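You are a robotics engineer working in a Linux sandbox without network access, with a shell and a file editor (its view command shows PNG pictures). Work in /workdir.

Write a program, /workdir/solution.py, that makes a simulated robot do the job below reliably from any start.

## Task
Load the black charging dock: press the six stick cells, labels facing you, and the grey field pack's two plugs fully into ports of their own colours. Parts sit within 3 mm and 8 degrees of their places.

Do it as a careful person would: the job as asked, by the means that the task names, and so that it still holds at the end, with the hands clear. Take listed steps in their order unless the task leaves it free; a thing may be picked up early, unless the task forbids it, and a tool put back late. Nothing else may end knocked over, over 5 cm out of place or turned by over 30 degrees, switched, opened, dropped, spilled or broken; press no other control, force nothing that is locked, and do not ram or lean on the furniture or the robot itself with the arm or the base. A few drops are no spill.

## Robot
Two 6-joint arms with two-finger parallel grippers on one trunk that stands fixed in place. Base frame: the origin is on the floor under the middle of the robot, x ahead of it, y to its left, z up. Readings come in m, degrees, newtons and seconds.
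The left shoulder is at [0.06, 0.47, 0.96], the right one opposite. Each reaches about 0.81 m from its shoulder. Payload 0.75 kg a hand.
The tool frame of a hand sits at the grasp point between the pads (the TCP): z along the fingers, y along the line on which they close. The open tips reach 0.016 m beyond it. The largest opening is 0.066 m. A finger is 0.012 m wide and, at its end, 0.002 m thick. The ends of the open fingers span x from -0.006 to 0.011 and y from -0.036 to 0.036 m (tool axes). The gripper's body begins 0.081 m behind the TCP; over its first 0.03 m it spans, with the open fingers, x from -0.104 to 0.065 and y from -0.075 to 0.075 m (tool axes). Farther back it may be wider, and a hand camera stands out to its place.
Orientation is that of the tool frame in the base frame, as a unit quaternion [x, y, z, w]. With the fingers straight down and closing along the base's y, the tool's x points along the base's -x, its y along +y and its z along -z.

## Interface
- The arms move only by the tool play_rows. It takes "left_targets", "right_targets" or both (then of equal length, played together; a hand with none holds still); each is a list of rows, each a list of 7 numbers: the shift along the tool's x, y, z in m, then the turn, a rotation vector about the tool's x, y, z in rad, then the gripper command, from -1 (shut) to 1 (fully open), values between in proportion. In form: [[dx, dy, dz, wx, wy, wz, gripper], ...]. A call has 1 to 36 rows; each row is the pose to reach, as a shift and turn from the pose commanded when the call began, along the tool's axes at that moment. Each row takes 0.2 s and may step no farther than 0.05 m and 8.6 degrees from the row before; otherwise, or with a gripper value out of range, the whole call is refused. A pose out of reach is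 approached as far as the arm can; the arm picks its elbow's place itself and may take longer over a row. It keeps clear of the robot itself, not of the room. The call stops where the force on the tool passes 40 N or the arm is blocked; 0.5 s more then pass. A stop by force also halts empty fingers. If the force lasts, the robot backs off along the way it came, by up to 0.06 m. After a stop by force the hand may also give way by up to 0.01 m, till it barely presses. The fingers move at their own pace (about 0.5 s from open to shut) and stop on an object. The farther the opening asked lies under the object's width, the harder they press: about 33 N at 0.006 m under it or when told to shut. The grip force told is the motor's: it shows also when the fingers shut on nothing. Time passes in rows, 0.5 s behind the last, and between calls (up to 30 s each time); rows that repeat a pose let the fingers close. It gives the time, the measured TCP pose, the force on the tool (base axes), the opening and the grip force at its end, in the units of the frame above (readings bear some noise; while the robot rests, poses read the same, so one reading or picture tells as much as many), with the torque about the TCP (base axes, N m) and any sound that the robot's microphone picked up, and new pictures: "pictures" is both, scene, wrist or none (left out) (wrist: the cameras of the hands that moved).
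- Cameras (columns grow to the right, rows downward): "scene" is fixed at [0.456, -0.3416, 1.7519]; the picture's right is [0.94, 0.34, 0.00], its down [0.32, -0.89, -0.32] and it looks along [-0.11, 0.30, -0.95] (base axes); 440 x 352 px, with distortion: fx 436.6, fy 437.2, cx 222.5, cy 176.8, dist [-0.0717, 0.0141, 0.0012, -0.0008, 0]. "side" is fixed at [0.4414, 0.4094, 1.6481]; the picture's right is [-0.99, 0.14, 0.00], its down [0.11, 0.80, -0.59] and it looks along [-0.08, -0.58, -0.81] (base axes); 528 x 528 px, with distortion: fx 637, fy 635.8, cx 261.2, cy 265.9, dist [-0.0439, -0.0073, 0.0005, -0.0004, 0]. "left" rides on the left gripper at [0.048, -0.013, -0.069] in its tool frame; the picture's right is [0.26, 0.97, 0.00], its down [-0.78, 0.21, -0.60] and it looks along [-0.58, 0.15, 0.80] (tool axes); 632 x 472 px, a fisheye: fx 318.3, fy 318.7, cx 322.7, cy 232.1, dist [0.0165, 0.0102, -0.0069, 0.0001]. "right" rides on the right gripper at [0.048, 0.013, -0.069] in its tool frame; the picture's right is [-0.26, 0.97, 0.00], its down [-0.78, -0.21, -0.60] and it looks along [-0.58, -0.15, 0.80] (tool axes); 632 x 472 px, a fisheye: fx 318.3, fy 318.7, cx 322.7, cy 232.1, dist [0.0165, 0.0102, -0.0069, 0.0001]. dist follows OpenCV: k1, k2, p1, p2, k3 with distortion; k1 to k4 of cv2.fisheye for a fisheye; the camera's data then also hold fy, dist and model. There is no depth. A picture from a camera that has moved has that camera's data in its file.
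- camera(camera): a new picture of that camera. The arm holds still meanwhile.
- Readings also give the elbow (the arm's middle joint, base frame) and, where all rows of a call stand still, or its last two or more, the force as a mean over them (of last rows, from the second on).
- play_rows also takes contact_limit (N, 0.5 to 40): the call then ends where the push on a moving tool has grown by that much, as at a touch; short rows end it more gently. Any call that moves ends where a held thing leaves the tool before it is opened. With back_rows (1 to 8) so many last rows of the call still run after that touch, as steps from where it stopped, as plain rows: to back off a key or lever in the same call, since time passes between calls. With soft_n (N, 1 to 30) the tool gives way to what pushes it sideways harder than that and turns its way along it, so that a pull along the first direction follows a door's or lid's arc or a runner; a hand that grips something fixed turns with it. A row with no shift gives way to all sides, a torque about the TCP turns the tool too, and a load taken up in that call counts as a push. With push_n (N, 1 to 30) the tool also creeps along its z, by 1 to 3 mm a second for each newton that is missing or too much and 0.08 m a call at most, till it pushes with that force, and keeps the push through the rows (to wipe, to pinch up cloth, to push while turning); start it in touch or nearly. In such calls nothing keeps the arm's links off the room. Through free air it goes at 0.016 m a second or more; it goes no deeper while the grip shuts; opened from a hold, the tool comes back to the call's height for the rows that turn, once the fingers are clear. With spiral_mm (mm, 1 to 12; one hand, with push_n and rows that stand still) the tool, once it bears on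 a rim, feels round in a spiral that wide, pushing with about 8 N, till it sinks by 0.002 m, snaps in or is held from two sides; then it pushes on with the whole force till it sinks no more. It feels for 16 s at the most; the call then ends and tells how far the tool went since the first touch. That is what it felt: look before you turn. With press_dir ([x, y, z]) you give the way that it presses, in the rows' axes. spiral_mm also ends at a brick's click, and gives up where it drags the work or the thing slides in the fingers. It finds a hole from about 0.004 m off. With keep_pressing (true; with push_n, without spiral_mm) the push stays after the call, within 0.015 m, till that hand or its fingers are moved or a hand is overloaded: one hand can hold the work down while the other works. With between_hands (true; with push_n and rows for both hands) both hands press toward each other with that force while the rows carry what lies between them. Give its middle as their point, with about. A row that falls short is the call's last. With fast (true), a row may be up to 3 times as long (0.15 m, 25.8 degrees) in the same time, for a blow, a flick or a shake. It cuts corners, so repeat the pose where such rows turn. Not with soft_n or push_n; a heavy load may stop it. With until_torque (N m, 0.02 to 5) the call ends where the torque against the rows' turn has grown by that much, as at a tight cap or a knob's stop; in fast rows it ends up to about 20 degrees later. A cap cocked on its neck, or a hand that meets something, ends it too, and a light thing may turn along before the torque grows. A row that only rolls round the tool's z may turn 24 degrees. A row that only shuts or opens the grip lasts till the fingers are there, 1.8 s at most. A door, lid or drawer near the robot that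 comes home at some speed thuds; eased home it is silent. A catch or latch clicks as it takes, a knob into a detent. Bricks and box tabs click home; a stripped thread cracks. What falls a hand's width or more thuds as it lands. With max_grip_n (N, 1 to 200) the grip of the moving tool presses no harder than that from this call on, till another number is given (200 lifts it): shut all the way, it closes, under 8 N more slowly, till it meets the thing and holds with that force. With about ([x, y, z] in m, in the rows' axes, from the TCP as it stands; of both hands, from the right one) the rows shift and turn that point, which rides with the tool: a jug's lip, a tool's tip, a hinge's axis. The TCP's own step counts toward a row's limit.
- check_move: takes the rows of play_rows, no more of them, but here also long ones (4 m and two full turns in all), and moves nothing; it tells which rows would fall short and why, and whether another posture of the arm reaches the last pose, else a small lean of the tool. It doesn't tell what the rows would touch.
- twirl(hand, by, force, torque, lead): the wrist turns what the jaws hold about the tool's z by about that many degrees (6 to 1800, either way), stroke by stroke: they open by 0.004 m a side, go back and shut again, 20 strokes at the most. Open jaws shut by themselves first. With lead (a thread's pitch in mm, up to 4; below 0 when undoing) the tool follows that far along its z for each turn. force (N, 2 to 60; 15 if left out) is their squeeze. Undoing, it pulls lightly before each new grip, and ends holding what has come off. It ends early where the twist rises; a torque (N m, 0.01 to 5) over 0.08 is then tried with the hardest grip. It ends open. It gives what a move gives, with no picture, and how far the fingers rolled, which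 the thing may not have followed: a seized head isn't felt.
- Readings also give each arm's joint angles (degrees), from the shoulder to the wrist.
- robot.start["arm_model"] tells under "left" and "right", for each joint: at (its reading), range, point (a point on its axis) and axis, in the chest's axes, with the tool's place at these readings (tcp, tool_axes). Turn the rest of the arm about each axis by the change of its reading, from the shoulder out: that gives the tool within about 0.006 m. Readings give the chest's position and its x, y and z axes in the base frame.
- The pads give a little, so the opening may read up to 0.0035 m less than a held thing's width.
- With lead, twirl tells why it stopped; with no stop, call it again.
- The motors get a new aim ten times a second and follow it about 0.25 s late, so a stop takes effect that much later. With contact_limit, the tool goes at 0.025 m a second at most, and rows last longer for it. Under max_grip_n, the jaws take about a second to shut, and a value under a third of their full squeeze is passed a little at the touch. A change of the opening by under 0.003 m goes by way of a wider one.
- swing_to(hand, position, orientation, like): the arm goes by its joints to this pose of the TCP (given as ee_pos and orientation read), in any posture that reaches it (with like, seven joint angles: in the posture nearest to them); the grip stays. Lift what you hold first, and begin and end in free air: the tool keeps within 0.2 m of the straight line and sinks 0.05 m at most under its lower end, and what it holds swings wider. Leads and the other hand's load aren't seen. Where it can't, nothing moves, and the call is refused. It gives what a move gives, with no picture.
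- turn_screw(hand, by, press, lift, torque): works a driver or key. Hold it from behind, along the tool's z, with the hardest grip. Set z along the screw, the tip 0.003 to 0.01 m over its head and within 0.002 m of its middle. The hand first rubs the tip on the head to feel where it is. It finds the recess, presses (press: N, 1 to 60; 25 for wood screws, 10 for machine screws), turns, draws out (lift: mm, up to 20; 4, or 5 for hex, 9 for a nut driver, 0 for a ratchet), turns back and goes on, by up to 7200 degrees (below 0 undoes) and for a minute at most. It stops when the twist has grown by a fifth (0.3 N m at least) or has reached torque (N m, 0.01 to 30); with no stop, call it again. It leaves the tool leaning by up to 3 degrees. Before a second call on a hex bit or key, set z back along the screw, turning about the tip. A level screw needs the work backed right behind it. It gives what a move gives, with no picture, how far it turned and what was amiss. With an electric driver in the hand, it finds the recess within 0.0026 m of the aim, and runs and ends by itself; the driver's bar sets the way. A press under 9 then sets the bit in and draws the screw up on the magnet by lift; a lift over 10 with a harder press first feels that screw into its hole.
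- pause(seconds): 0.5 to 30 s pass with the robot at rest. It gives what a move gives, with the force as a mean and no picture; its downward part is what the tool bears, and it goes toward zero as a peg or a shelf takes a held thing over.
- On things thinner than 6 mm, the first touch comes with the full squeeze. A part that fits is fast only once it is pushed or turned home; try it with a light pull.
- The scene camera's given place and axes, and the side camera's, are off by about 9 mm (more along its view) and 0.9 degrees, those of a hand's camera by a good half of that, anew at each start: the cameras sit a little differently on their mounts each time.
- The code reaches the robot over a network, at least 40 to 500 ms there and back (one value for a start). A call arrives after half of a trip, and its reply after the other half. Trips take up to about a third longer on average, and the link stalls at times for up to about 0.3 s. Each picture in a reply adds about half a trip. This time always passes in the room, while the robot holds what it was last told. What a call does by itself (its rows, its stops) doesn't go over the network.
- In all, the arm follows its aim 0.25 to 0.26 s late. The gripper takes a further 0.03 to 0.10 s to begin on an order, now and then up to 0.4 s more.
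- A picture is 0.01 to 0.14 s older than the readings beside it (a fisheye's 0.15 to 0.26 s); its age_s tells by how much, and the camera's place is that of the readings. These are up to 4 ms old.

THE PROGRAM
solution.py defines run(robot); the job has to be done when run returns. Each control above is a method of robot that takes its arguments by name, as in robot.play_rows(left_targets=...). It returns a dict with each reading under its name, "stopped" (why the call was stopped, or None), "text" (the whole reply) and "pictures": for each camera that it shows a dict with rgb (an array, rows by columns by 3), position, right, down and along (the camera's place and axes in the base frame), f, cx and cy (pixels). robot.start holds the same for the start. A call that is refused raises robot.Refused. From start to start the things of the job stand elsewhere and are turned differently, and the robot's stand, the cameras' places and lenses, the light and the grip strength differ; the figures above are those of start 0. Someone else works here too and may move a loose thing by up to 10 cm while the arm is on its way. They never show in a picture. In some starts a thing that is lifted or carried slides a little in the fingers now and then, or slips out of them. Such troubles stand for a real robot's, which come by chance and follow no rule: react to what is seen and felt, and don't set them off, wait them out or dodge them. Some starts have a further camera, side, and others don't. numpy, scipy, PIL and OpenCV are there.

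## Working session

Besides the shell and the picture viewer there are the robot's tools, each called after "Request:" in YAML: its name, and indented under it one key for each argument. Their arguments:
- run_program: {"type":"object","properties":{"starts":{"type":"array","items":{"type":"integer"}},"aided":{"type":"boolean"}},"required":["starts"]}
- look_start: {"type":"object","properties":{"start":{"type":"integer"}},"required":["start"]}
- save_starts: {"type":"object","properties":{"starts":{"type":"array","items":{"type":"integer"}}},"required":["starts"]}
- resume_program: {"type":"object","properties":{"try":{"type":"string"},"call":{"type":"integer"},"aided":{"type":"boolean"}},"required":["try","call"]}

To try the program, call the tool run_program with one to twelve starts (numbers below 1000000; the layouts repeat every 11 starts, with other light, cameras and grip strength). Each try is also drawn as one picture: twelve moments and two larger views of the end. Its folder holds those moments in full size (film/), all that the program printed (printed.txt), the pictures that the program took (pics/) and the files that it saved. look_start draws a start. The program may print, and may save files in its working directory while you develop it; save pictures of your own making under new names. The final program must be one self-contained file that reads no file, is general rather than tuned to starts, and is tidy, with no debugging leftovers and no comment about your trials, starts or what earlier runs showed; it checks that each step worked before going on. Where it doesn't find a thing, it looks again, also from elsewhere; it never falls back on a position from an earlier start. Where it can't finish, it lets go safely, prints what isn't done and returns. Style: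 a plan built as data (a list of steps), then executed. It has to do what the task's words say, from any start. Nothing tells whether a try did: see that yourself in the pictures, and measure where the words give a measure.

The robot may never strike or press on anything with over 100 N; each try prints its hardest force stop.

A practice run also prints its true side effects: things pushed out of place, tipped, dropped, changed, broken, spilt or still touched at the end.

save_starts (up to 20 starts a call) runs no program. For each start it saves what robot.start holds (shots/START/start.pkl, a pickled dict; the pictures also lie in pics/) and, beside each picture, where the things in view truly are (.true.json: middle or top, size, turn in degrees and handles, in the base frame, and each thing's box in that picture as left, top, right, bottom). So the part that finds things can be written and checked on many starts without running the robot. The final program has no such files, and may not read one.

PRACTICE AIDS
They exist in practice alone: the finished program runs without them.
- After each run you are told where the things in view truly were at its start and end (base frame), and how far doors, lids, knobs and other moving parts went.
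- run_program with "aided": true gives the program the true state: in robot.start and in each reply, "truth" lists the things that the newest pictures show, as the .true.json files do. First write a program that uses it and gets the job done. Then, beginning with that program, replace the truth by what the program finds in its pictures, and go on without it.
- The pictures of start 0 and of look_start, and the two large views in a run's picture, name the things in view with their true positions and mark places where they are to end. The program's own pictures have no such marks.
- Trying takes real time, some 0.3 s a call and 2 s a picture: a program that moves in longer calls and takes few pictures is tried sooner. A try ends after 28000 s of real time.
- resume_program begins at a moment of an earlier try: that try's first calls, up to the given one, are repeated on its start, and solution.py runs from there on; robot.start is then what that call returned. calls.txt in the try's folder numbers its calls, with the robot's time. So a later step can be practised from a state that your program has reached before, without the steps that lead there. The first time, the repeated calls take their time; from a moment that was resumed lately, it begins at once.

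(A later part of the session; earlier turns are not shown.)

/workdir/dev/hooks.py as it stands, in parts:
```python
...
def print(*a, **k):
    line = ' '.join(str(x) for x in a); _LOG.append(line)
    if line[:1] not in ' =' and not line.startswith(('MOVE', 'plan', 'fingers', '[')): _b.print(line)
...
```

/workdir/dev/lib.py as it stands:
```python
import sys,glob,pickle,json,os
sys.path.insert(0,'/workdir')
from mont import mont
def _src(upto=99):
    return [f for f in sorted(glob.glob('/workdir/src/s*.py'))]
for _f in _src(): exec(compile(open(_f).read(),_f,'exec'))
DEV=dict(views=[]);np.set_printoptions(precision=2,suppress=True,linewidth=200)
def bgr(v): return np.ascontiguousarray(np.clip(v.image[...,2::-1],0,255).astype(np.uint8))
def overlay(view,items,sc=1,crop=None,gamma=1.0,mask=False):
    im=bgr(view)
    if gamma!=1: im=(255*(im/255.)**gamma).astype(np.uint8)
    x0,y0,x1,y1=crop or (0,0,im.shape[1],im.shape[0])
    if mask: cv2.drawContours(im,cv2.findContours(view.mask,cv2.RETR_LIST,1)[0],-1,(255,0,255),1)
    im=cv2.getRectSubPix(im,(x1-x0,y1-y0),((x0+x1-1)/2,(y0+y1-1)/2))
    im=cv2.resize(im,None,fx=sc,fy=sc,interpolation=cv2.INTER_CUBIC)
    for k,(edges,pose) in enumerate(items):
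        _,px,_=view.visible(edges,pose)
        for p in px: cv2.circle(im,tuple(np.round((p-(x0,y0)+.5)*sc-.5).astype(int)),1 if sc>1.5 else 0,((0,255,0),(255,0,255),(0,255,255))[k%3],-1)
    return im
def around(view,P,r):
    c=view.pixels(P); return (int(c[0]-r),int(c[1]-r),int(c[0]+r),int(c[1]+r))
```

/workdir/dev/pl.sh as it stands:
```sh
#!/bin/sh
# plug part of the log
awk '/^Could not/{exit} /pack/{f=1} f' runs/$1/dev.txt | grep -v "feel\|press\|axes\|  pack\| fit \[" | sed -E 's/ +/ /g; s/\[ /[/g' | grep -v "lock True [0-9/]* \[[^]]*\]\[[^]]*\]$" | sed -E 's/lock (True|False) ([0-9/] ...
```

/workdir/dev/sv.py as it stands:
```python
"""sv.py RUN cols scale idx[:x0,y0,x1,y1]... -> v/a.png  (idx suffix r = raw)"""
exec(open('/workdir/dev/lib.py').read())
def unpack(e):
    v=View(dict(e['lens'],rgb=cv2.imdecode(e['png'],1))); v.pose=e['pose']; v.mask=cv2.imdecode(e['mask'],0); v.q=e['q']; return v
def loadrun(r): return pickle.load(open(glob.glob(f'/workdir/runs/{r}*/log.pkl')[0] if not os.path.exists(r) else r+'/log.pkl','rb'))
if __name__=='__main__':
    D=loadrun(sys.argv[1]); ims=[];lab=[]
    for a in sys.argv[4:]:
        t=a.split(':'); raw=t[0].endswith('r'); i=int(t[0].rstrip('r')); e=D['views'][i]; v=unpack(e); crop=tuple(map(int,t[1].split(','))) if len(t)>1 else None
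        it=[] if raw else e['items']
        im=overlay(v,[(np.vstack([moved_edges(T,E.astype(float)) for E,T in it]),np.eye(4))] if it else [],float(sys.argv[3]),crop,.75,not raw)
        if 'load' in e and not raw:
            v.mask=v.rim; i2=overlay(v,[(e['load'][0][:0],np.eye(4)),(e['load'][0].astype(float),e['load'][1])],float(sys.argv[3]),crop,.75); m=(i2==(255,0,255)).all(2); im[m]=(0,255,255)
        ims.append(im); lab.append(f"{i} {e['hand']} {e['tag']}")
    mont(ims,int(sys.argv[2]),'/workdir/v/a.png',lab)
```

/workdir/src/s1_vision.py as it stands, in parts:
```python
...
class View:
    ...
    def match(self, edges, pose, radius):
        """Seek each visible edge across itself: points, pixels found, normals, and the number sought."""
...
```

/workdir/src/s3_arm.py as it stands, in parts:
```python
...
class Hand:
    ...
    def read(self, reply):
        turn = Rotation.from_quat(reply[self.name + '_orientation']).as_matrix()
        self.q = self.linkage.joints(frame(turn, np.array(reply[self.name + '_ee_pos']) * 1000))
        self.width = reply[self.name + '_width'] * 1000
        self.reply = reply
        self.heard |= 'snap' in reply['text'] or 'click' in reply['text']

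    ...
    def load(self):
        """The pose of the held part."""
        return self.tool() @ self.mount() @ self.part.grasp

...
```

View /workdir/v/a.png

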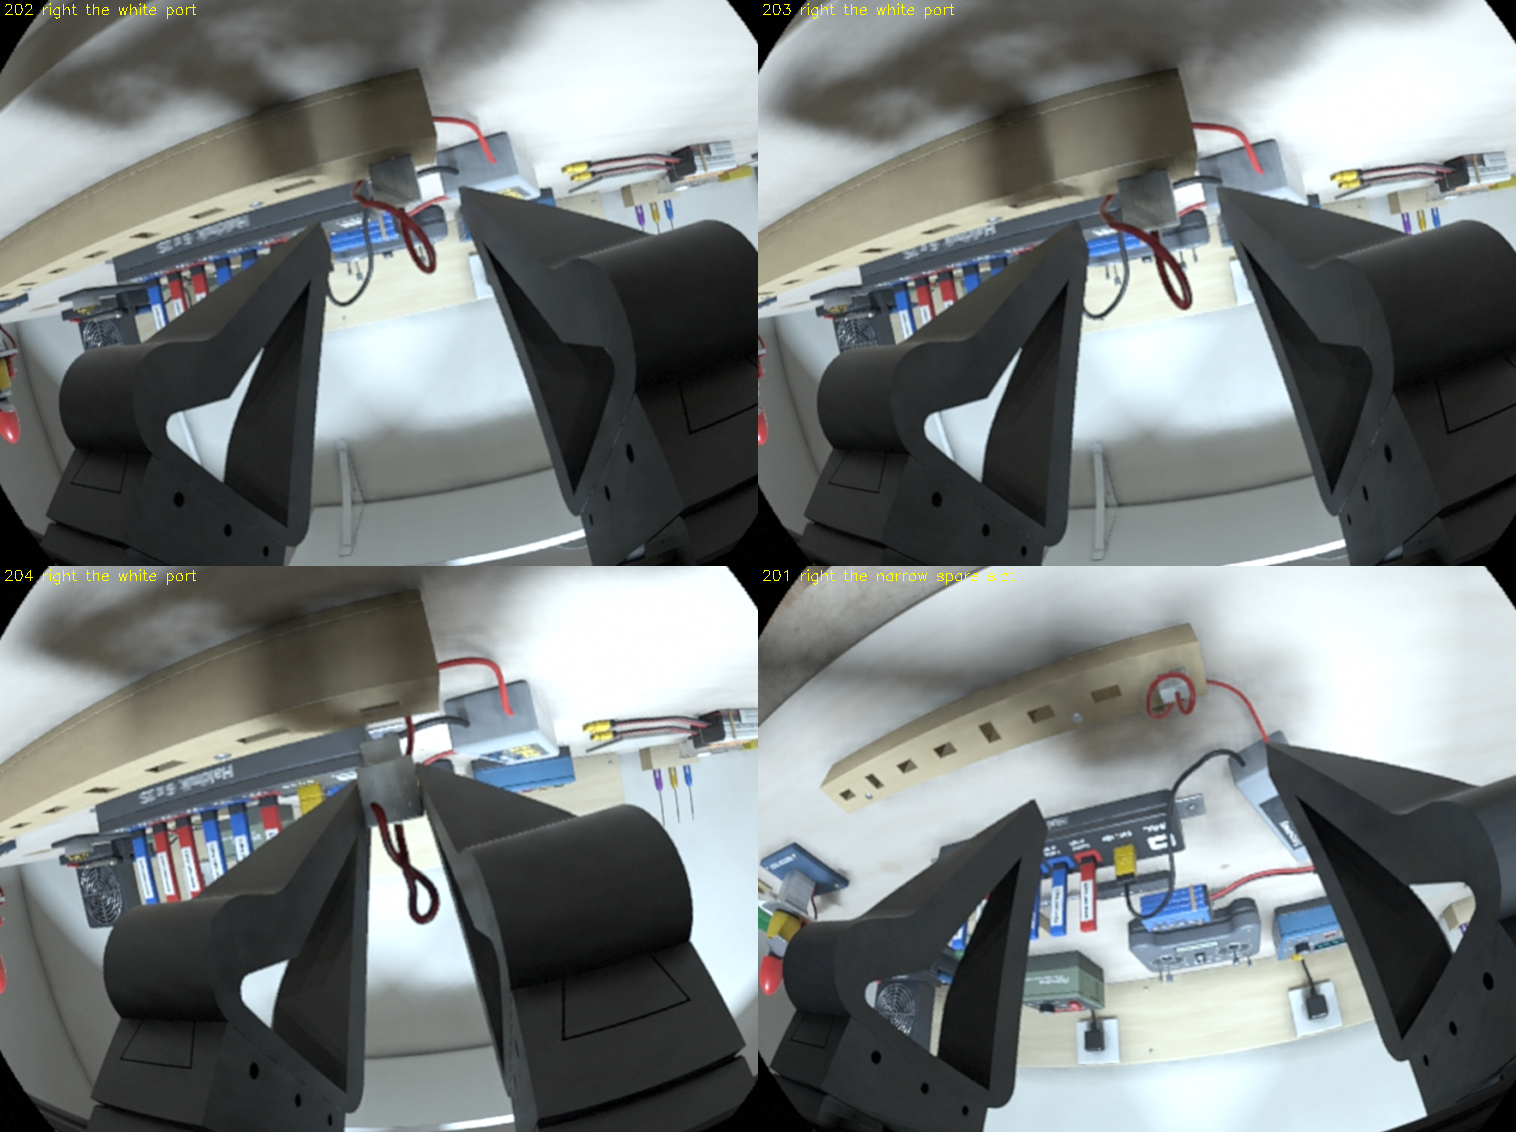

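```bash
cd /workdir; grep -B8 -A3 'force on the tool' runs/018_start59/dev.txt | cut -c1-200; grep -l 'force on the tool' runs/01[4-9]*/dev.txt; for f in $(grep -l 'force on the tool' runs/01[4-7]*/dev.txt); do echo $f; grep -B2 -A1 'force on the tool' $f | cut -c1-150; done; sed -n 860,868p runs/019_start80/calls.txt
```

```text
plan 3 15.35
==  white plug the table call 488 left side 0 tilt 90 15.0 10 hazard 0.95 t 1233.1
  [v101 c491] left lock True 76/80 [-0.02  0.03 -0.09][-0.16 -0.14  0.38]
    confirm 0.73 [-0.01 -0.02  0.05  1.6   0.21  0.46]
  [v102 c493] left lock True 70/76 [-0.01  0.   -0.13][-0.61 -0.07  0.36]
    confirm 0.59 [-0.01 -0.05  0.06  1.85  0.12  0.74]
    grasp error [-0.97 -1.29 -2.91]
    grasp error [-0.48 -0.06 -1.22]
  !! c502 play_rows stopped in row 1 (left hand): the force on the tool passed its limit at 40 N (the readings are from after the stop); the commanded pose is now the measured one ['stopped in row 1 (
    width 0.0
Setback: the fingers missed the white plug.
  [v103 c509] left lock True 127/143 [-0.05  0.05 -0.04][ 0.19  0.42 -0.42]
runs/014_start29/dev.txt
runs/018_start59/dev.txt
runs/019_start80/dev.txt
runs/014_start29/dev.txt
  [v229 c962] right lock False 35/61 [-0.18  0.02  0.18][0.19 0.51 0.21] load [12]/[37] [-0.6   0.06  0.42][-0.04  0.43  0.11] at [-155.66  192.33   3
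Setback: the yellow plug is not seen in the hand.
  !! c963 play_rows stopped in row 19 (right hand): the force on the tool passed its limit at 40 N (the readings are from after the stop); the command
Setback: the right arm was stopped: stopped in row 19 (right hand): the force on the tool passed its limit at 40 N (the readings are from after the st
  [v230 c975] left lock True 163/168 [-0.12  0.04 -0.12][-0.07 -0.01  0.58]
860 2680.6 s play_rows
861 2680.7 s camera
862 2682.9 s play_rows
863 2683.8 s play_rows
864 2684.6 s play_rows
865 2685.7 s play_rows
866 2687.3 s play_rows
867 2689.6 s play_rows
868 2689.7 s camera
```

```bash
cd /workdir; sh dev/pl.sh 019_start65 | grep -v '^ \[v' | head -90
```

```text
 seek yellow plug 0.76 [-97.02 240.51 0.02]
 study yellow plug 0.77 0.16 (array([-96.86, 240.48, -0.23]), 1, 115)
 seek white plug 0.61 [-96.55 274.69 -0.16]
 study white plug 0.58 0.0 (array([-97.03, 274.43, -0.8 ]), 3, 91)
 study white plug 0.64 0.0 (array([-96.7 , 274.59, -0.85]), 3, 90)
plan 1 0
plan 3 6.07
== white plug pull call 322 left side 0 tilt 53 8.0 16 hazard 0.05 t 820.1
 grasp error [-5.05 0.58 -3.46]
 grasp error [2.47 -0.39 2.97]
 grasp error [3.76 -1.95 3.09]
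 width 0.1
 study yellow plug 0.84 0.07 (array([-103.44, 254.45, 1.34]), 17, 144)
 study white plug 0.42 0.0 (array([-127.57, 314.15, 17.94]), 123, 25)
 study white plug 0.42 0.0 (array([-126.89, 314.25, 17.32]), 124, 25)
 study white plug 0.71 0.0 (array([-128.22, 329.68, 0.54]), 73, -27)
plan 1 0
plan 1 0
== yellow plug pull call 384 left side 0 tilt 65 8.0 16 hazard 0.04 t 1065.1
 grasp error [-0.92 -0.01 0.23]
 width 1.6
 study yellow plug 0.0 0.0 (array([-184.9 , 275.53, 4.83]), 25, 144)
 seek yellow plug 0.87 [-118.02 267.21 -0.36]
 study yellow plug 0.81 0.11 (array([-118.66, 267.31, -0.08]), 11, 148)
 study white plug 0.68 0.0 (array([-126.5 , 325.33, 1.51]), 74, -26)
plan 1 0
plan 1 0
== yellow plug pull call 455 right side 0 tilt 47 8.0 16 hazard 1.0 t 1313.7
 grasp error [2.41 -0.03 1.64]
 width 1.9
 study yellow plug 0.79 0.09 (array([-152.27, 263.47, 2.98]), 26, 106)
 study white plug 0.71 0.0 (array([-125.24, 321.35, 1.27]), 72, -41)
plan 4 16.71
== yellow plug the table call 497 left side 180 tilt 50 10.0 24 hazard 1.56 t 1543.0
 confirm 0.68 [-0. -0.05 -0.03 0.31 -0.19 -0.44]
 confirm 0.75 [0. -0.02 -0.04 -0.07 -0.1 -0.47]
 grasp error [-0.79 -0.87 0.35]
 width 14.7
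 study yellow plug 0.79 0.16 (array([-148.42, 260.68, 1.9 ]), 18, 106)
 study white plug 0.69 0.01 (array([-125.47, 319.92, 1.58]), 72, -43)
plan 1 0
plan 1 0
plan 1 0
plan 1 0
== yellow plug pull call 541 left side 0 tilt 26 8.0 16 hazard 1.55 t 1707.8
 grasp error [2.12 -0.61 0.85]
 width 1.8
 study yellow plug 0.81 0.09 (array([-191.03, 265.39, 2.46]), 40, 103)
 study white plug 0.72 0.01 (array([-131.18, 327.78, 0.81]), 68, 122)
plan 3 11.59
== yellow plug the wide spare slot call 584 left side 270 tilt 50 10.0 10 hazard 1.25 t 1884.1
 confirm 0.6 [0.03 -0.01 0.04 0.67 -0.49 0.1 ]
 confirm 0.59 [0.02 -0.06 0.01 0.78 -1.22 0.78]
 grasp error [1.54 -2.32 0.32]
 width 7.3
Setback: the yellow plug lies badly in the hand.
 study yellow plug -0.06 0.0 (array([-199.93, 372.24, 15.48]), 95, 91)
 seek yellow plug 0.83 [-179.91 313.68 6.27]
 study yellow plug 0.84 0.05 (array([-180.26, 313.8 , 6.52]), 78, 68)
 study yellow plug 0.81 0.06 (array([-180.25, 313.74, 6.46]), 78, 68)
 study white plug 0.58 0.01 (array([-129.89, 328.55, -0.25]), 65, -67)
 study white plug 0.6 0.0 (array([-130.46, 329.88, 1.04]), 69, 111)
 study white plug 0.61 0.0 (array([-130.6 , 329.8 , 0.83]), 69, -66)
plan 1 0
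plan 4 16.34
plan 4 22.07
== yellow plug the table call 663 left side 270 tilt 55 15.0 10 hazard 2.48 t 2219.5
 confirm 0.3 [-0.06 -0.09 0.04 0.23 -0.21 -0.32]
 confirm wide 0.83 [0.2 -0.14 -0.32 -1.46 2.6 -2.9 ]
Setback: the yellow plug has moved out of reach.
 study yellow plug 0.82 0.04 (array([-184.51, 310.84, 6.78]), 81, 54)
 study yellow plug 0.8 0.03 (array([-184.61, 310.87, 6.92]), 81, 54)
 study yellow plug 0.8 0.03 (array([-184.59, 310.91, 7.01]), 81, 54)
 study white plug 0.58 0.0 (array([-130.31, 328.95, 0.03]), 63, 114)
 study white plug 0.62 0.0 (array([-130.43, 329.29, 0.33]), 64, 113)
plan 1 0
plan 4 17.55
plan 4 24.54
== yellow plug the table call 704 left side 270 tilt 55 15.0 10 hazard 3.09 t 2448.6
 confirm 0.68 [0.06 -0.04 0.01 -1.06 2.25 0.26]
Setback: the yellow plug has moved out of reach.
 study yellow plug 0.81 0.04 (array([-185.65, 310.08, 7.13]), 82, 54)
 study yellow plug 0.81 0.05 (array([-185.69, 310.11, 7.33]), 82, 52)
 study yellow plug 0.81 0.04 (array([-185.65, 310.09, 7.16]), 82, 54)
 study white plug 0.61 0.0 (array([-130.55, 329.3 , 0.51]), 65, 115)
 study white plug 0.6 0.0 (array([-130.64, 329.47, 0.6 ]), 65, 114)
 study white plug 0.62 0.0 (array([-130.68, 329.56, 0.49]), 65, -65)
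plan 1 0
plan 4 19.86
plan 1 0
```

```bash
cd /workdir; sh dev/pl.sh 019_start66 | grep -v '^ \[v' | head -100
```

```text
 seek yellow plug 0.89 [-96.65 240.51 -0.46]
 study yellow plug 0.81 0.14 (array([-96.63, 240.12, -0.6 ]), 0, 62)
 seek white plug 0.74 [-97.11 273.59 -0.68]
 study white plug 0.68 0.01 (array([-97.25, 273.35, -0.93]), 3, -120)
plan 3 4.42
== yellow plug the wide spare slot call 324 right side 0 tilt 40 10.0 10 hazard 0.0 t 816.5
 confirm 0.81 [0.01 0.02 -0. -0.26 0.15 0.13]
 confirm 0.76 [-0.01 -0.02 -0.01 0.33 -0.15 -0.02]
 grasp error [-0.87 0.13 0.42]
 width 14.8
Setback: the yellow plug found no way into the wide spare slot.
Setback: the yellow plug lies badly in the hand.
Setback: the yellow plug lies badly in the hand.
 study yellow plug 0.85 0.07 (array([-144.86, 245.09, 8.7 ]), 91, -34)
 study white plug 0.63 0.0 (array([-81.44, 231.93, 0.56]), 64, 74)
plan 1 0
plan 1 0
plan 1 0
plan 1 0
== yellow plug pull call 527 left side 0 tilt 91 8.0 16 hazard 1.15 t 1209.8
 grasp error [-1.58 -0.9 -0.57]
 width 2.2
 study yellow plug 0.79 0.08 (array([-144.55, 237.7 , 8.27]), 91, -35)
 study white plug 0.74 0.0 (array([-81.79, 231.69, 0.61]), 63, -108)
plan 1 0
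plan 1 0
plan 1 0
plan 1 0
== yellow plug pull call 565 left side 0 tilt 88 8.0 16 hazard 1.62 t 1353.9
 grasp error [-0.66 -0.92 -0.51]
 width 2.1
 study yellow plug -0.1 0.0 (array([-208.57, 325.82, 29.58]), 90, -105)
 seek yellow plug 0.83 [-104.97 266.19 2.19]
 study yellow plug 0.87 0.1 (array([-105.28, 266.01, 2.24]), 72, -43)
 study white plug 0.72 0.0 (array([-81.32, 231.08, 0.83]), 64, -104)
plan 4 16.64
== yellow plug the table call 625 left side 180 tilt 40 10.0 10 hazard 0.64 t 1592.7
 confirm 0.6 [-0. -0. -0.01 0.05 -0.17 0.1 ]
 confirm 0.6 [-0. 0.01 -0. 0.24 -0.21 0.1 ]
 grasp error [2.5 1.4 -0.73]
 width 14.6
 study yellow plug 0.65 0.07 (array([-101.98, 243.59, 15.76]), 95, -139)
 study white plug 0.32 0.01 (array([-84.19, 237.79, -25.7 ]), 71, 0)
 study white plug 0.31 0.02 (array([-79.96, 250.31, -11.31]), 60, -12)
 study white plug 0.38 0.01 (array([-87.48, 251.5 , 2.11]), 70, -71)
 seek white plug 0.46 [-73.65 268.77 -10.36]
 study white plug 0.41 0.01 (array([-69.96, 240.99, -22.04]), 75, -135)
 study white plug 0.39 0.0 (array([-79. , 257.25, -2.7 ]), 56, 161)
 study white plug 0.39 0.01 (array([-80.27, 257.35, -3.39]), 53, -21)
 seek white plug 0.4 [-67.58 274.43 -11.63]
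 seek white plug 0.5 [-83.79 262.68 -15. ]
 study white plug 0.35 0.01 (array([-81.25, 251.99, -4. ]), 60, 139)
 study white plug 0.41 0.02 (array([-82.22, 256.26, -10.7 ]), 40, 112)
 study white plug 0.42 0.03 (array([-75.79, 262.04, 4.2 ]), 99, 53)
 seek white plug 0.45 [-59.59 276.13 1.27]
 study white plug 0.39 0.01 (array([-103.29, 254.88, 23.35]), 105, 145)
 study white plug 0.39 0.01 (array([-78.75, 254.46, -4.17]), 52, 146)
 study white plug 0.35 0.01 (array([-92.15, 256.03, -9.94]), 34, 132)
 seek white plug 0.43 [-96.16 244.19 33.63]
 study white plug 0.34 0.01 (array([-56.19, 252.9 , 31. ]), 133, -165)
 study white plug 0.44 0.0 (array([-81.24, 254.17, -7.52]), 48, 136)
 study white plug 0.39 0.01 (array([-81.46, 253.24, -8.97]), 48, 136)
The white plug was not found.
plan 1 0
== yellow plug pull call 834 left side 0 tilt 45 8.0 16 hazard 0.02 t 2619.9
 grasp error [0.27 -0.25 1.08]
 width 2.6
 study yellow plug 0.85 0.08 (array([-135.43, 252.53, 5.98]), 92, -120)
 study white plug 0.64 0.0 (array([-107.82, 250.92, 1.86]), 61, 89)
plan 1 0
plan 1 0
== yellow plug pull call 875 left side 0 tilt 45 8.0 16 hazard 0.13 t 2792.2
 grasp error [-0.44 0.46 0.15]
 width 2.6
 study yellow plug 0.78 0.09 (array([-151.03, 254.22, 6.49]), 90, -141)
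 study white plug 0.76 0.01 (array([-106.64, 252.3 , 3.25]), 77, -104)
plan 1 0
plan 1 0
== yellow plug pull call 912 left side 0 tilt 81 8.0 16 hazard 0.12 t 2937.1
 grasp error [-1.61 0.33 -0.15]
 width 2.3
 study yellow plug 0.87 0.07 (array([-201.99, 245.28, 3.47]), 90, -146)
 study white plug 0.77 0.0 (array([-110.19, 260.58, 2.48]), 74, 69)
plan 1 0
plan 1 0
== yellow plug pull call 949 left side 0 tilt 81 8.0 16 hazard 0.02 t 3079.2
 grasp error [-0.36 0.13 2.55]
 width 2.2
 study yellow plug 0.81 0.08 (array([-165.95, 260. , 5.95]), 90, -138)
 study white plug 0.76 0.0 (array([-110.26, 259.12, 2.58]), 74, -109)
plan 1 0
plan 1 0
== yellow plug pull call 986 left side 0 tilt 63 8.0 16 hazard 0.01 t 3227.7
 grasp error [-0.52 0.78 -1.36]
 width 2.2
```

```bash
cd /workdir; awk '/^==  yellow plug the wide spare slot/{f=1} f{print; n++} n>190{exit}' runs/019_start66/dev.txt | sed -E 's/ +/ /g; s/\[ /[/g' | sed -E 's/^ feel (\[[^]]*\]) \[[^]]*\] .*\) (.*)$/ f \1 \2/' | cut -c1-190 | awk '/^ f /{printf "%s |", $0; k++; if(k%4==0)print ""; next}{print ""; print}' | grep -v '^$' | head -70
```

```text
== yellow plug the wide spare slot call 324 right side 0 tilt 40 10.0 10 hazard 0.0 t 816.5
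 [v68 c330] right lock True 92/111 [0.11 0.01 -0. ][0.05 -0.03 -0.43]
 confirm 0.81 [0.01 0.02 -0. -0.26 0.15 0.13]
 [v69 c332] right lock True 75/96 [-0.03 0.03 0.06][0.12 0.01 0.19]
 confirm 0.76 [-0.01 -0.02 -0.01 0.33 -0.15 -0.02]
 grasp error [-0.87 0.13 0.42]
 width 14.8
 [v70 c339] right lock True 64/76 [-0.09 -0.02 -0.02][-0.23 -0.1 0.31] load [44]/[54] [-0.59 20.06 1.01][0.13 -0.6 5.03] at [-100. 236.13 17.49]
 [v71 c342] right lock True 120/140 [-0.13 0.07 0.14][0.54 0.07 0.25] load [38]/[54] [0.16 -1.38 -0.31][-0.13 -0.24 0.32] at [-135.14 183.97 43.07]
 [v72 c344] right lock True 64/104 [0.02 0.02 0.09][0.19 0.05 0.32] load [36]/[54] [-0.37 -1.6 0.89][0.27 -0.73 -0.25] at [-135.9 182.14 25.15]
 feel [-1.03 -0.31 0. ] [0.04 -0.11 0.72 0.29 -0.24 0.02] None 0 -0.7 1.0
 f [-0.93 0.04 0. ] 0 0.7 1.0 | f [-0.95 -0.18 -0.08] -0.1 -0.7 1.0 | f [-1. -0.18 -0.07] -0.3 1.0 1.0 | f [-1.6 -0.89 -0.07] -0.7 -1.0 1.0 |
 f [-1.65 -0.45 -0.19] -1.0 1.4 1.0 | f [-1.98 -0.29 -0.17] -1.5 -1.0 1.0 | f [-2.2 -0.01 -0.28] -2.0 1.9 1.0 | f [-2.33 -0.3 -0.15] -2.5 -1.2 1.0 |
 f [-2.47 0.3 -0.36] -2.8 2.2 1.0 | f [-2.48 0.34 -0.27] -2.9 -1.4 1.0 | f [-2.47 0.97 -0.57] -2.9 2.4 1.0 | f [-2.4 1.44 -0.57] 0 -0.6 2.0 |
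 f [-2.3 1.68 -0.57] 0 0.6 3.0 | f [-2.1 1.68 -0.57] 0 -0.6 4.0 | f [-1.92 1.84 -0.34] 0 0.6 5.0 | f [-1.92 1.68 -0.34] -0.1 -0.6 5.0 |
 f [-1.8 1.89 -0.46] 0.1 0.7 5.0 | f [-1.59 1.88 -0.36] 0.3 -1.5 5.0 | f [-1.6 1.95 -0.46] 0.5 0.4 5.0 | f [-1.27 1.79 -0.35] 1.0 -2.5 5.0 |
 f [-0.59 2.27 -0.65] 1.4 0.0 5.0 | f [-0.16 2.48 -0.61] 0 -0.6 6.0 | f [0.04 2.63 -0.6 ] 0 0.6 7.0 |
 [v73 c375] right lock True 85/110 [0.23 -0.01 0.11][0.16 0.34 0.5 ] load [46]/[54] [0.13 -1.04 0.22][0.11 -0.68 -0.58] at [-135.94 183.28 27.81]
 feel [-1.72 0.19 -0.26] [0.18 0.13 0.5 -0.04 0.08 0.35] None 0 -0.7 1.0
 f [-1.71 0.18 -0.26] 0 0.7 1.0 |
 f [-1.91 -0.4 -0.16] -0.1 -0.7 1.0 | f [-2.07 -0.53 -0.28] -0.4 1.0 1.0 | f [-2.27 -0.69 -0.17] -0.7 -0.9 1.0 | f [-2.65 -0.43 -0.2 ] -1.1 1.5 1.0 |
 f [-2.87 -0.46 -0.17] -1.6 -1.0 1.0 | f [-3.15 -0.08 -0.5 ] -2.2 1.9 1.0 | f [-3.27 0.18 -0.47] -2.7 -1.1 1.0 | f [-3.42 0.51 -0.57] -3.0 2.3 1.0 |
 f [-3.57 0.37 -0.37] -3.0 -1.5 1.0 | f [-3.52 0.7 -0.37] -3.0 2.4 1.0 | f [-3.34 0.79 -0.34] -2.8 -1.9 1.0 | f [-3.52 1.26 -0.47] -2.6 2.5 1.0 |
 f [-3.33 1.16 -0.34] -2.1 -2.5 1.0 | f [-2.81 1.79 -0.46] -1.6 2.3 1.0 | f [-2.81 1.55 -0.25] -1.2 -3.2 1.0 | f [-2.61 1.78 -0.46] -0.5 2.0 1.0 |
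 f [-2.18 1.61 -0.32] 0.2 -3.5 1.0 | f [-1.92 2.19 -0.53] 0.8 1.7 1.0 | f [-1.52 2.1 -0.42] 1.6 -3.5 1.0 |
 [v74 c403] right lock True 95/110 [-0.28 0.02 -0.12][-0.04 -0.32 -0.08] load [48]/[54] [-0.02 -0.87 0.44][0.12 -0.66 -0.42] at [-135.47 183.72 29.35]
 feel [-0.22 -0.07 -0.1 ] [0.1 -0.05 0.57 0.21 -0.28 0.02] None 0 -0.7 1.0
 f [-0.17 -0.01 -0.08] 0 0.7 1.0 |
 f [-0.37 -0.59 -0.08] -0.1 -0.7 1.0 | f [-0.47 -0.69 -0.09] -0.3 1.0 1.0 | f [-1.05 -1.68 0.01] -0.7 -0.8 1.0 | f [-1.08 -1.06 -0.19] -1.0 1.6 1.0 |
 f [-1.29 -1.12 -0.16] -1.5 -0.5 1.0 | f [-1.7 -0.71 -0.17] -2.0 2.3 1.0 | f [-1.79 -0.56 -0.06] -2.5 -0.5 1.0 | f [-2.2 -0.33 -0.07] -2.7 2.8 1.0 |
 f [-2.3 -0.29 -0.06] -2.8 -0.6 1.0 | f [-2.68 0.28 -0.2 ] -2.6 3.3 1.0 | f [-2.48 0.11 -0.2 ] -2.2 -0.8 1.0 | f [-2.23 0.93 -0.21] -1.8 3.5 1.0 |
 f [-1.89 1.73 -0.16] -1.3 -1.1 1.0 | f [-1.68 2.13 -0.29] -0.7 3.5 1.0 | f [-1.57 2.14 -0.19] -0.1 -2.1 1.0 | f [-1.17 2.38 -0.08] 0.6 3.0 1.0 |
 f [-0.07 1.64 0.12] 1.4 -3.1 1.0 | f [1.89 2.78 -0.15] 1.9 2.5 1.0 | f [3.62 -0.81 -0.76] 2.0 -3.5 1.0 | f [3.69 -0.9 -0.87] 0 0.6 2.0 |
 f [3.69 -0.84 -0.86] 0 -0.6 3.0 | f [3.82 -0.58 -0.96] 0 0.6 4.0 | f [3.82 -0.65 -0.96] 0 -0.6 5.0 | f [3.97 -0.3 -1.04] 0 0.6 6.0 |
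 f [3.92 -0.33 -1.16] 0 -0.6 7.0 |
 [v75 c437] right lock True 82/103 [0.16 -0.13 0.11][0.04 0.35 0.55] load [45]/[54] [-0.07 -0.32 0.31][-0.15 -0.65 -0.03] at [-137.3 182.37 25.13]
 feel [-3.12 0.32 -0.03] [0.02 -0.02 0.88 0.34 -0.15 -0.06] None 0 -0.7 1.0
 f [-3.11 0.62 -0.12] 0 0.7 1.0 | f [-3.32 -0.22 -0.03] 0.1 -0.7 1.0 | f [-3.32 -0.21 -0.13] 0.1 0.8 1.0 |
 f [-3.24 -0.24 -0.11] -0.0 -0.9 1.0 | f [-3.42 0.08 -0.13] -0.4 1.2 1.0 | f [-3.95 -0.65 0.09] -0.8 -1.2 1.0 | f [-4.25 -0.49 -0.02] -1.2 1.5 1.0 |
 f [-4.36 -0.64 -0.23] -1.5 -1.3 1.0 | f [-4.45 -0.04 -0.22] -1.7 2.0 1.0 | f [-4.63 -0.08 -0.14] -1.7 -1.3 1.0 | f [-4.87 1.15 -0.25] -1.5 2.3 1.0 |
 f [-4.72 1.2 -0.24] -1.2 -1.6 1.0 | f [-4.62 1.54 -0.24] -0.7 2.2 1.0 | f [-4.33 1.43 -0.11] -0.1 -2.4 1.0 | f [-4.03 1.83 -0.11] 0.5 2.0 1.0 |
 f [-3.22 1.88 -0. ] 1.2 -3.2 1.0 | f [-1.67 2.13 -0.08] 1.7 1.7 1.0 | f [0.48 0.22 -0.17] 2.0 -3.5 1.0 | f [1.42 1.04 -0.25] 1.7 1.2 1.0 |
 f [1.62 0.77 -0.25] 1.3 -3.5 1.0 |
 [v76 c465] right lock True 101/109 [-0.19 0.11 0.03][0.52 0.36 -0.21] load [47]/[54] [-0.07 -0.59 0.34][0.34 -0.61 -0.32] at [-137.78 184.38 28.74]
 feel [-0.08 0.51 0.57] [0.1 -0.07 0.83 0.16 -0.16 0.04] None 0 -0.7 1.0
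 f [0.02 0.51 0.57] 0 0.7 1.0 | f [-0.03 0.17 0.59] -0.0 -0.7 1.0 | f [-0.04 0.08 0.59] -0.1 0.8 1.0 |
 f [-0.59 -0.81 0.87] -0.4 -1.1 1.0 | f [-0.77 -0.66 0.75] -0.7 1.1 1.0 | f [-0.74 -0.32 0.89] -1.1 -1.1 1.0 | f [-0.89 -0.18 0.77] -1.6 1.7 1.0 |
 f [-1.29 -0.22 0.78] -2.1 -1.3 1.0 | f [-1.59 0.55 0.67] -2.4 2.0 1.0 | f [-1.59 0.39 0.77] -2.4 -1.5 1.0 | f [-1.49 0.73 0.56] -2.3 2.2 1.0 |
 f [-1.38 0.78 0.87] -2.1 -2.0 1.0 | f [-1.08 2.42 0.57] -1.8 2.2 1.0 | f [-0.92 2.12 0.79] -1.4 -2.6 1.0 | f [-0.68 2.51 0.57] -1.0 1.7 1.0 |
 f [-0.12 2.27 0.8 ] -0.5 -3.5 1.0 | f [0.13 2.57 0.68] -0.0 1.1 1.0 | f [0.39 2.37 0.8 ] 0.5 -3.5 1.0 | f [0.18 2.24 0.59] 1.1 0.6 1.0 |
 f [1.16 1.77 0.62] 1.9 -3.5 1.0 |
Setback: the yellow plug found no way into the wide spare slot.
 [v77 c493] right lock True 123/143 [0.07 0.16 0.01][0.34 -0.43 -0.65] load [44]/[50] [1.13 23.79 0.64][1.18 0.15 -5.58] at [-16.78 150.08 47.79]
Setback: the yellow plug lies badly in the hand.
Setback: the yellow plug lies badly in the hand.
 [v78 c503] left lock True 126/134 [0.08 -0.18 -0.08][-0.38 0.15 0.29]
 [v79 c506] left lock True 82/83 [-0.11 0.04 0.08][0.48 -0.09 0.51]
 [v80 c508] left lock False 0/0 [-0. -0. 0.][0. 0. 0.]
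 [v81 c510] left lock True 50/50 [-0.02 -0.08 -0.04][0.06 0.39 -0.52]
 pack [-6.07 305.65 -0.39 1.74] [-0.5 300.73 -0.06 1.84] 0.21354166666666666
 pack [-41. 192. 0. 2.37] [-38.49 195.94 -0.11 2.37] 0.1797752808988764
 pack [130. 231. 0. 0.84] [118.79 231.3 0.12 0.93] 0.26453488372093026
 pack [-107. 375. 0. 0.63] [-104.73 368.96 0.07 0.53] 0.0297029702970297
 pack [4. 288. 0. 2.02] [3.98 288.24 0.35 2.06] 0.782608695652174
 axes [0.88 0.82 0.61 0.61 0.58] [-143.72 258.55 13.36] [0.49 0.81 -0.32]
 fit [0.69, 0.53, 0.0]
 study yellow plug 0.85 0.07 (array([-144.86, 245.09, 8.7 ]), 91, -34)
 [v82 c513] left lock True 165/191 [-0.04 0.04 -0.09][-0.36 0.13 0.15]
 [v83 c516] left lock True 133/142 [-0.04 -0.04 0.07][0.01 -0.04 0.38]
 [v84 c522] right lock True 54/67 [-0.03 -0.1 0.16][0.24 0.31 -0.16]
```

```bash
cd /workdir; cat dev/ps.py; for s in 0 1 2 3 4 5 6 7 8 9 10; do python3 - <<E
import json,glob
d=json.load(open(glob.glob('/workdir/shots/$s/pics/*scene*.true.json')[0]))
d=d if isinstance(d,list) else d.get('things',d)
print($s,[(t.get('name'),t.get('middle'),t.get('turn',t.get('turn_deg'))) for t in d if t.get('name') in ('field pack plug','balance plug','field pack')])
E
done
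```

```text
import re,sys,glob,collections
S=collections.defaultdict(list)
for f in sorted(sum([glob.glob(f'/workdir/runs/{p}*/dev.txt') for p in sys.argv[1:]],[])):
    name=None;cur=None;L=open(f).read().split('\n');feels=0;tries=0
    for l in L+['== end']:
        if l.strip().startswith('press'):
            m=re.match(r'\s*press \[(.*?)\] \[.*\] (\d+)',l); z=float(m[1].split()[2]); cur=(cur or [])+[(z,int(m[2]))]; continue
        if 'heard' in l and ('snap' in l or 'click' in l): snap=True; continue
        if l.strip().startswith('feel'): feels+=1; continue
        if cur:
            if 'port' in name: S[name.split()[1]+name.split()[2]].append((f.split('/')[-2][4:]+'@'+f.split('/')[-2][:3],snap,cur[-1],cur[-2][0] if len(cur)>1 else None,feels))
            cur=None; snap=False; feels=0
        elif feels and name: 
            S['nofind '+name.split()[1]+' '+('port' if 'port' in name else 'rack')].append((f.split('/')[-2],snap,feels)); feels=0
        if l.startswith('=='): name=l; snap=False
for k,v in S.items():
    if k.startswith('nofind'): print(k,v); continue
    ok=[x for x in v if x[1]]
    print(k,len(v),'force',sorted(collections.Counter(x[2][1] for x in ok).items()),'z before snap %.1f..%.1f'%(min(x[3] for x in ok if x[3]),max(x[3] for x in ok if x[3])),'feels',sorted(collections.Counter(x[4] for x in ok).items()))
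    print('   nosnap',[(x[0],x[2],x[4]) for x in v if not x[1]])
0 [('field pack plug', None, None), ('balance plug', None, None), ('field pack', None, None)]
1 [('field pack plug', None, None), ('balance plug', None, None), ('field pack', None, None)]
2 [('field pack plug', None, None), ('balance plug', None, None), ('field pack', None, None)]
3 [('field pack plug', None, None), ('balance plug', None, None), ('field pack', None, None)]
4 [('field pack plug', None, None), ('balance plug', None, None), ('field pack', None, None)]
5 [('field pack plug', None, None), ('balance plug', None, None)]
6 [('field pack plug', None, None), ('balance plug', None, None), ('field pack', None, None)]
7 [('field pack plug', None, None), ('balance plug', None, None), ('field pack', None, None)]
8 [('field pack plug', None, None), ('balance plug', None, None)]
9 [('field pack plug', None, None), ('balance plug', None, None), ('field pack', None, None)]
10 [('field pack plug', None, None), ('balance plug', None, None), ('field pack', None, None)]
```

```bash
cd /workdir; python3 dev/sv.py 019_start66 3 3 69r:250,90,430,230 70:250,90,430,230 72:250,90,430,230 73r:250,90,430,230 75r:250,90,430,230 77:250,90,430,230; python3 -c "
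import json,glob
print(open(glob.glob('/workdir/shots/0/pics/*scene*.true.json')[0]).read()[:600])"
```

```text
{"time_s": 0.0, "things": [{"name": "stick cell", "centre": [0.435, -0.094, 0.906], "size": [0.012, 0.007, 0.068], "yaw": 90.0, "tilt": 0, "foot_top_z": [0.872, 0.94], "box": [252, 196, 258, 209]}, {"name": "stick cell", "centre": [0.435, -0.03, 0.906], "size": [0.012, 0.007, 0.068], "yaw": -90.0, "tilt": 0, "foot_top_z": [0.872, 0.94], "box": [262, 168, 268, 181]}, {"name": "stick cell", "centre": [0.435, -0.126, 0.906], "size": [0.012, 0.007, 0.068], "yaw": -90.0, "tilt": 0, "foot_top_z": [0.872, 0.94], "box": [247, 211, 253, 223]}, {"name": "stick cell", "centre": [0.435, -0.19, 0.906], "si
```

View /workdir/v/a.png

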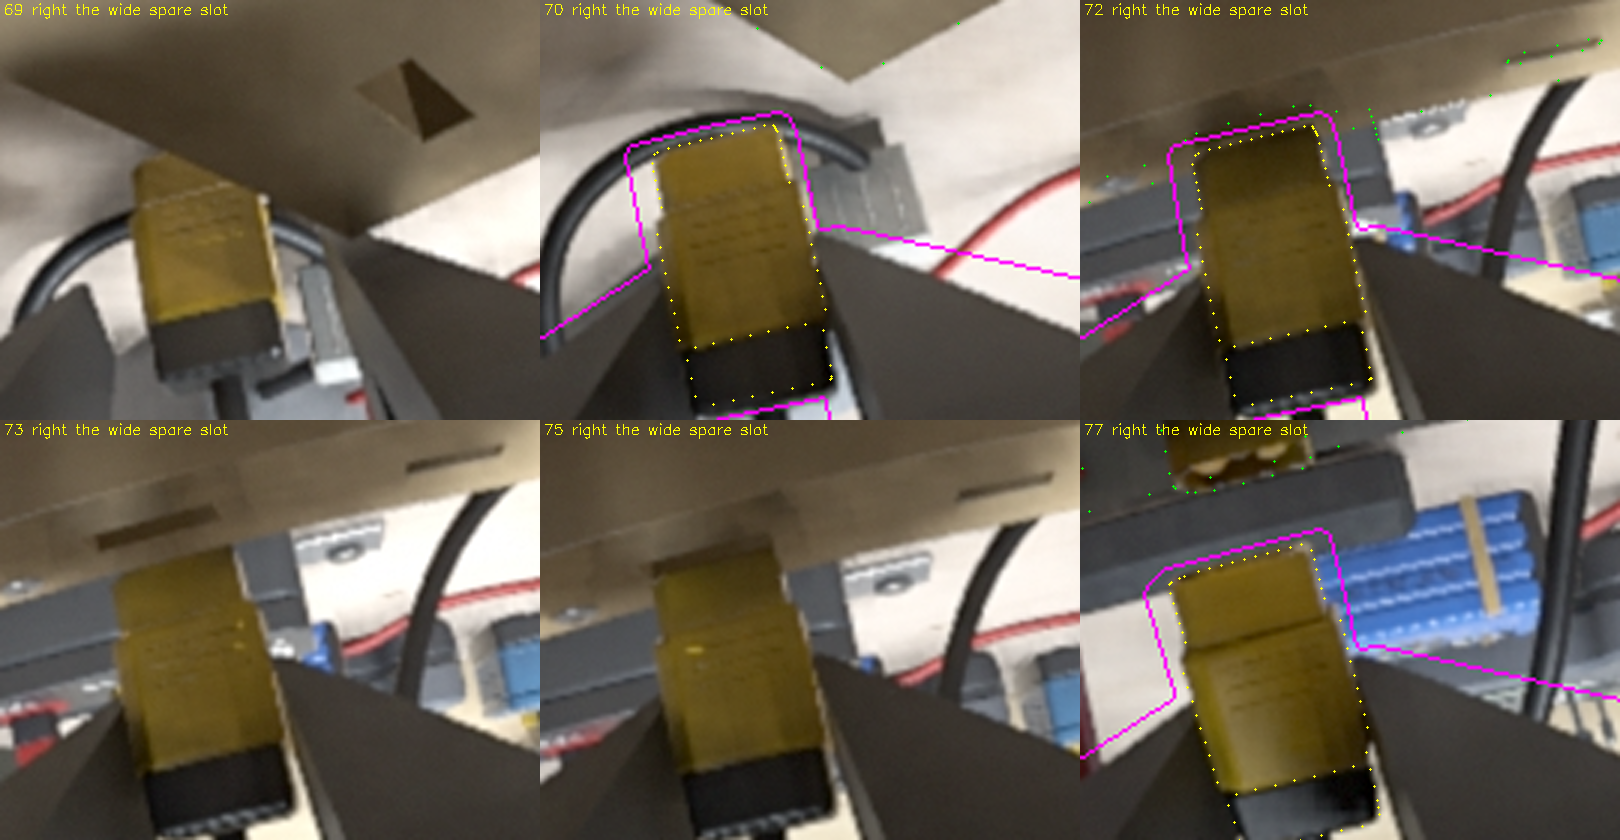

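```bash
cd /workdir; cat > dev/fe.py <<'E'
import re,sys,glob,collections
import numpy as np
rows=[]
for f in sorted(sum([glob.glob(f'/workdir/runs/{p}*/dev.txt') for p in sys.argv[1:]],[])):
    name=None;cur=[];L=open(f).read().split('\n');k=0
    for l in L+['== end']:
        s=l.strip()
        if s.startswith('feel'):
            cur.append([float(x) for x in re.match(r'feel \[(.*?)\]',s)[1].split()]); continue
        if 'heard' in l: continue
        if cur:
            rows.append((f.split('/')[-2],name,k,s.startswith('press'),np.array(cur))); cur=[]; k+=1
        if l.startswith('=='): name=l; k=0
G=collections.defaultdict(list)
for r,name,k,ok,c in rows:
    m=re.match(r'==\s+(\w+) (\w+) (.*) call \d+ (\w+) side (\d+) tilt (\d+)',name)
    kind=m[1] if m[2]=='plug' else 'cell'; site='port' if 'port' in m[3] else 'rack'
    G[kind,site].append((r,m[4][0],int(m[5]),int(m[6]),k,ok,len(c),c[-1].round(1).tolist()))
for key,v in G.items():
    print(key,'attempts',len(v),'ok',sum(x[5] for x in v),'first ok',sum(x[5] for x in v if x[4]==0),'/',sum(x[4]==0 for x in v))
    e=np.array([x[7] for x in v if x[5]]); print('   entry mean',e.mean(0).round(2),'sd',e.std(0).round(2))
    if key!=('cell','port'):
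        for x in v:
            if key[0]!='cell' and key[1]=='rack' or not x[5]: print('     ',*x)
E
python3 dev/fe.py 016 017 018 019
```

```text
('cell', 'port') attempts 149 ok 147 first ok 143 / 145
   entry mean [-0.23 -0.07 -2.35] sd [0.45 0.42 0.92]
('cell', 'rack') attempts 35 ok 25 first ok 20 / 21
   entry mean [-0.46 -0.12 -2.71] sd [0.79 0.51 1.13]
      019_start80 r 180 40 0 False 1 [0.0, -0.4, 7.9]
      019_start80 r 180 40 1 False 1 [-0.4, -0.2, 7.8]
      019_start80 r 180 40 2 False 1 [2.0, -1.9, 7.8]
      019_start80 r 180 40 3 False 1 [-1.7, -0.8, 7.8]
      019_start80 r 180 40 4 False 1 [1.1, -0.4, 8.1]
      019_start80 r 180 40 5 False 1 [-1.9, 0.7, 7.3]
      019_start80 r 180 40 6 False 1 [-2.4, 1.0, 7.1]
      019_start80 r 180 40 7 False 1 [-1.2, 1.0, 7.0]
      019_start80 r 180 40 8 False 1 [-2.7, 0.9, 7.2]
      019_start80 r 180 40 9 False 1 [0.2, 0.9, 6.8]
('yellow', 'rack') attempts 29 ok 23 first ok 21 / 23
   entry mean [-0.91 -0.2  -2.99] sd [0.68 0.51 1.56]
      016_start33 r 0 40 0 True 1 [-1.2, -0.1, -1.7]
      016_start34 l 90 15 0 True 21 [-0.2, -0.1, -1.7]
      016_start34 l 90 25 0 True 1 [-1.4, -0.4, -2.5]
      016_start34 l 90 25 1 True 2 [-2.8, -0.4, -2.0]
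      016_start36 l 270 40 0 True 1 [-1.1, -0.9, -1.8]
      016_start39 l 0 30 0 True 1 [-1.0, -0.1, -1.6]
      016_start40 l 0 25 0 True 1 [-0.6, 0.5, -1.6]
      016_start42 r 90 35 0 True 17 [0.2, -1.0, -5.8]
      016_start42 r 90 50 0 True 2 [-1.3, 0.6, -4.2]
      017_start47 r 0 30 0 True 2 [-1.0, -0.2, -5.1]
      017_start49 l 0 30 0 True 3 [-1.3, 0.0, -5.1]
      017_start52 r 180 40 0 True 1 [-1.4, -0.3, -1.6]
      017_start52 r 180 10 0 True 1 [-0.5, 0.8, -2.6]
      017_start53 l 0 30 0 True 1 [-1.2, 0.2, -2.0]
      017_start54 l 0 15 0 True 1 [-0.9, -0.0, -3.5]
      018_start55 r 0 40 0 True 2 [-0.2, -0.7, -6.5]
      018_start56 l 90 15 0 True 1 [-0.8, 0.2, -2.4]
      018_start58 r 0 25 0 True 1 [-0.9, -1.0, -2.5]
      018_start61 l 0 30 0 True 6 [-0.9, 0.4, -1.6]
      018_start62 l 0 20 0 True 2 [-1.3, 0.0, -1.9]
      019_start66 r 0 40 0 False 24 [0.0, 2.6, -0.6]
      019_start66 r 0 40 1 False 21 [-1.5, 2.1, -0.4]
      019_start66 r 0 40 2 False 27 [3.9, -0.3, -1.2]
      019_start66 r 0 40 3 False 21 [1.6, 0.8, -0.2]
      019_start66 r 0 40 4 False 21 [1.2, 1.8, 0.6]
      019_start69 r 0 30 0 True 17 [0.9, -1.1, -5.8]
      019_start77 r 0 40 0 True 1 [-1.0, -0.5, -2.2]
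      019_start80 r 0 30 0 False 21 [0.6, 2.3, 0.9]
      019_start80 r 0 30 1 True 2 [-1.1, -0.4, -3.1]
('yellow', 'port') attempts 25 ok 21 first ok 19 / 21
   entry mean [-0.42  0.1  -1.9 ] sd [0.91 0.44 0.42]
      017_start53 r 0 55 0 False 21 [-0.3, 2.2, 0.4]
      017_start53 r 0 55 1 False 21 [-1.3, 1.9, -0.0]
      018_start59 l 0 45 0 False 21 [0.6, -2.2, 0.6]
      018_start59 l 0 45 1 False 21 [-0.3, -1.2, 0.3]
('white', 'port') attempts 18 ok 18 first ok 18 / 18
   entry mean [-0.87  0.02 -2.27] sd [0.88 0.48 0.75]
('white', 'rack') attempts 20 ok 10 first ok 6 / 10
   entry mean [-1.04 -0.18 -3.54] sd [1.27 0.33 1.36]
      016_start39 l 0 10 0 True 18 [0.0, 0.1, -1.7]
      017_start47 l 180 55 0 True 1 [-1.9, -0.1, -2.4]
      017_start47 l 90 50 0 False 22 [0.4, 2.0, 0.2]
      017_start47 l 90 50 1 False 21 [-0.3, 1.8, 0.2]
      017_start47 l 90 50 2 True 2 [-0.1, -0.4, -3.5]
      017_start49 r 180 62 0 False 21 [4.7, -2.5, 0.7]
      017_start49 r 180 62 1 True 2 [-1.8, -0.5, -3.6]
      018_start55 l 90 62 0 True 6 [-3.3, -0.6, -3.3]
      018_start58 l 180 62 0 False 21 [-0.3, -1.5, 1.3]
      018_start58 l 180 62 1 False 21 [-1.1, -1.2, 1.1]
      018_start58 l 180 62 2 False 21 [3.3, -0.1, 0.9]
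      018_start58 l 180 62 3 True 1 [-2.7, 0.2, -2.7]
      019_start69 l 90 45 0 True 6 [0.1, -0.1, -2.6]
      019_start77 r 180 45 0 True 2 [-1.2, 0.0, -5.5]
      019_start77 l 270 40 0 True 17 [-0.2, -0.7, -3.7]
      019_start80 l 180 55 0 False 21 [0.6, -1.6, -0.2]
      019_start80 l 180 55 1 False 23 [-2.5, -0.7, -0.6]
      019_start80 l 180 55 2 False 21 [0.1, -1.9, 0.2]
      019_start80 l 180 55 3 False 21 [-1.6, -1.9, -0.5]
      019_start80 l 180 55 4 True 2 [0.7, 0.3, -6.4]
```

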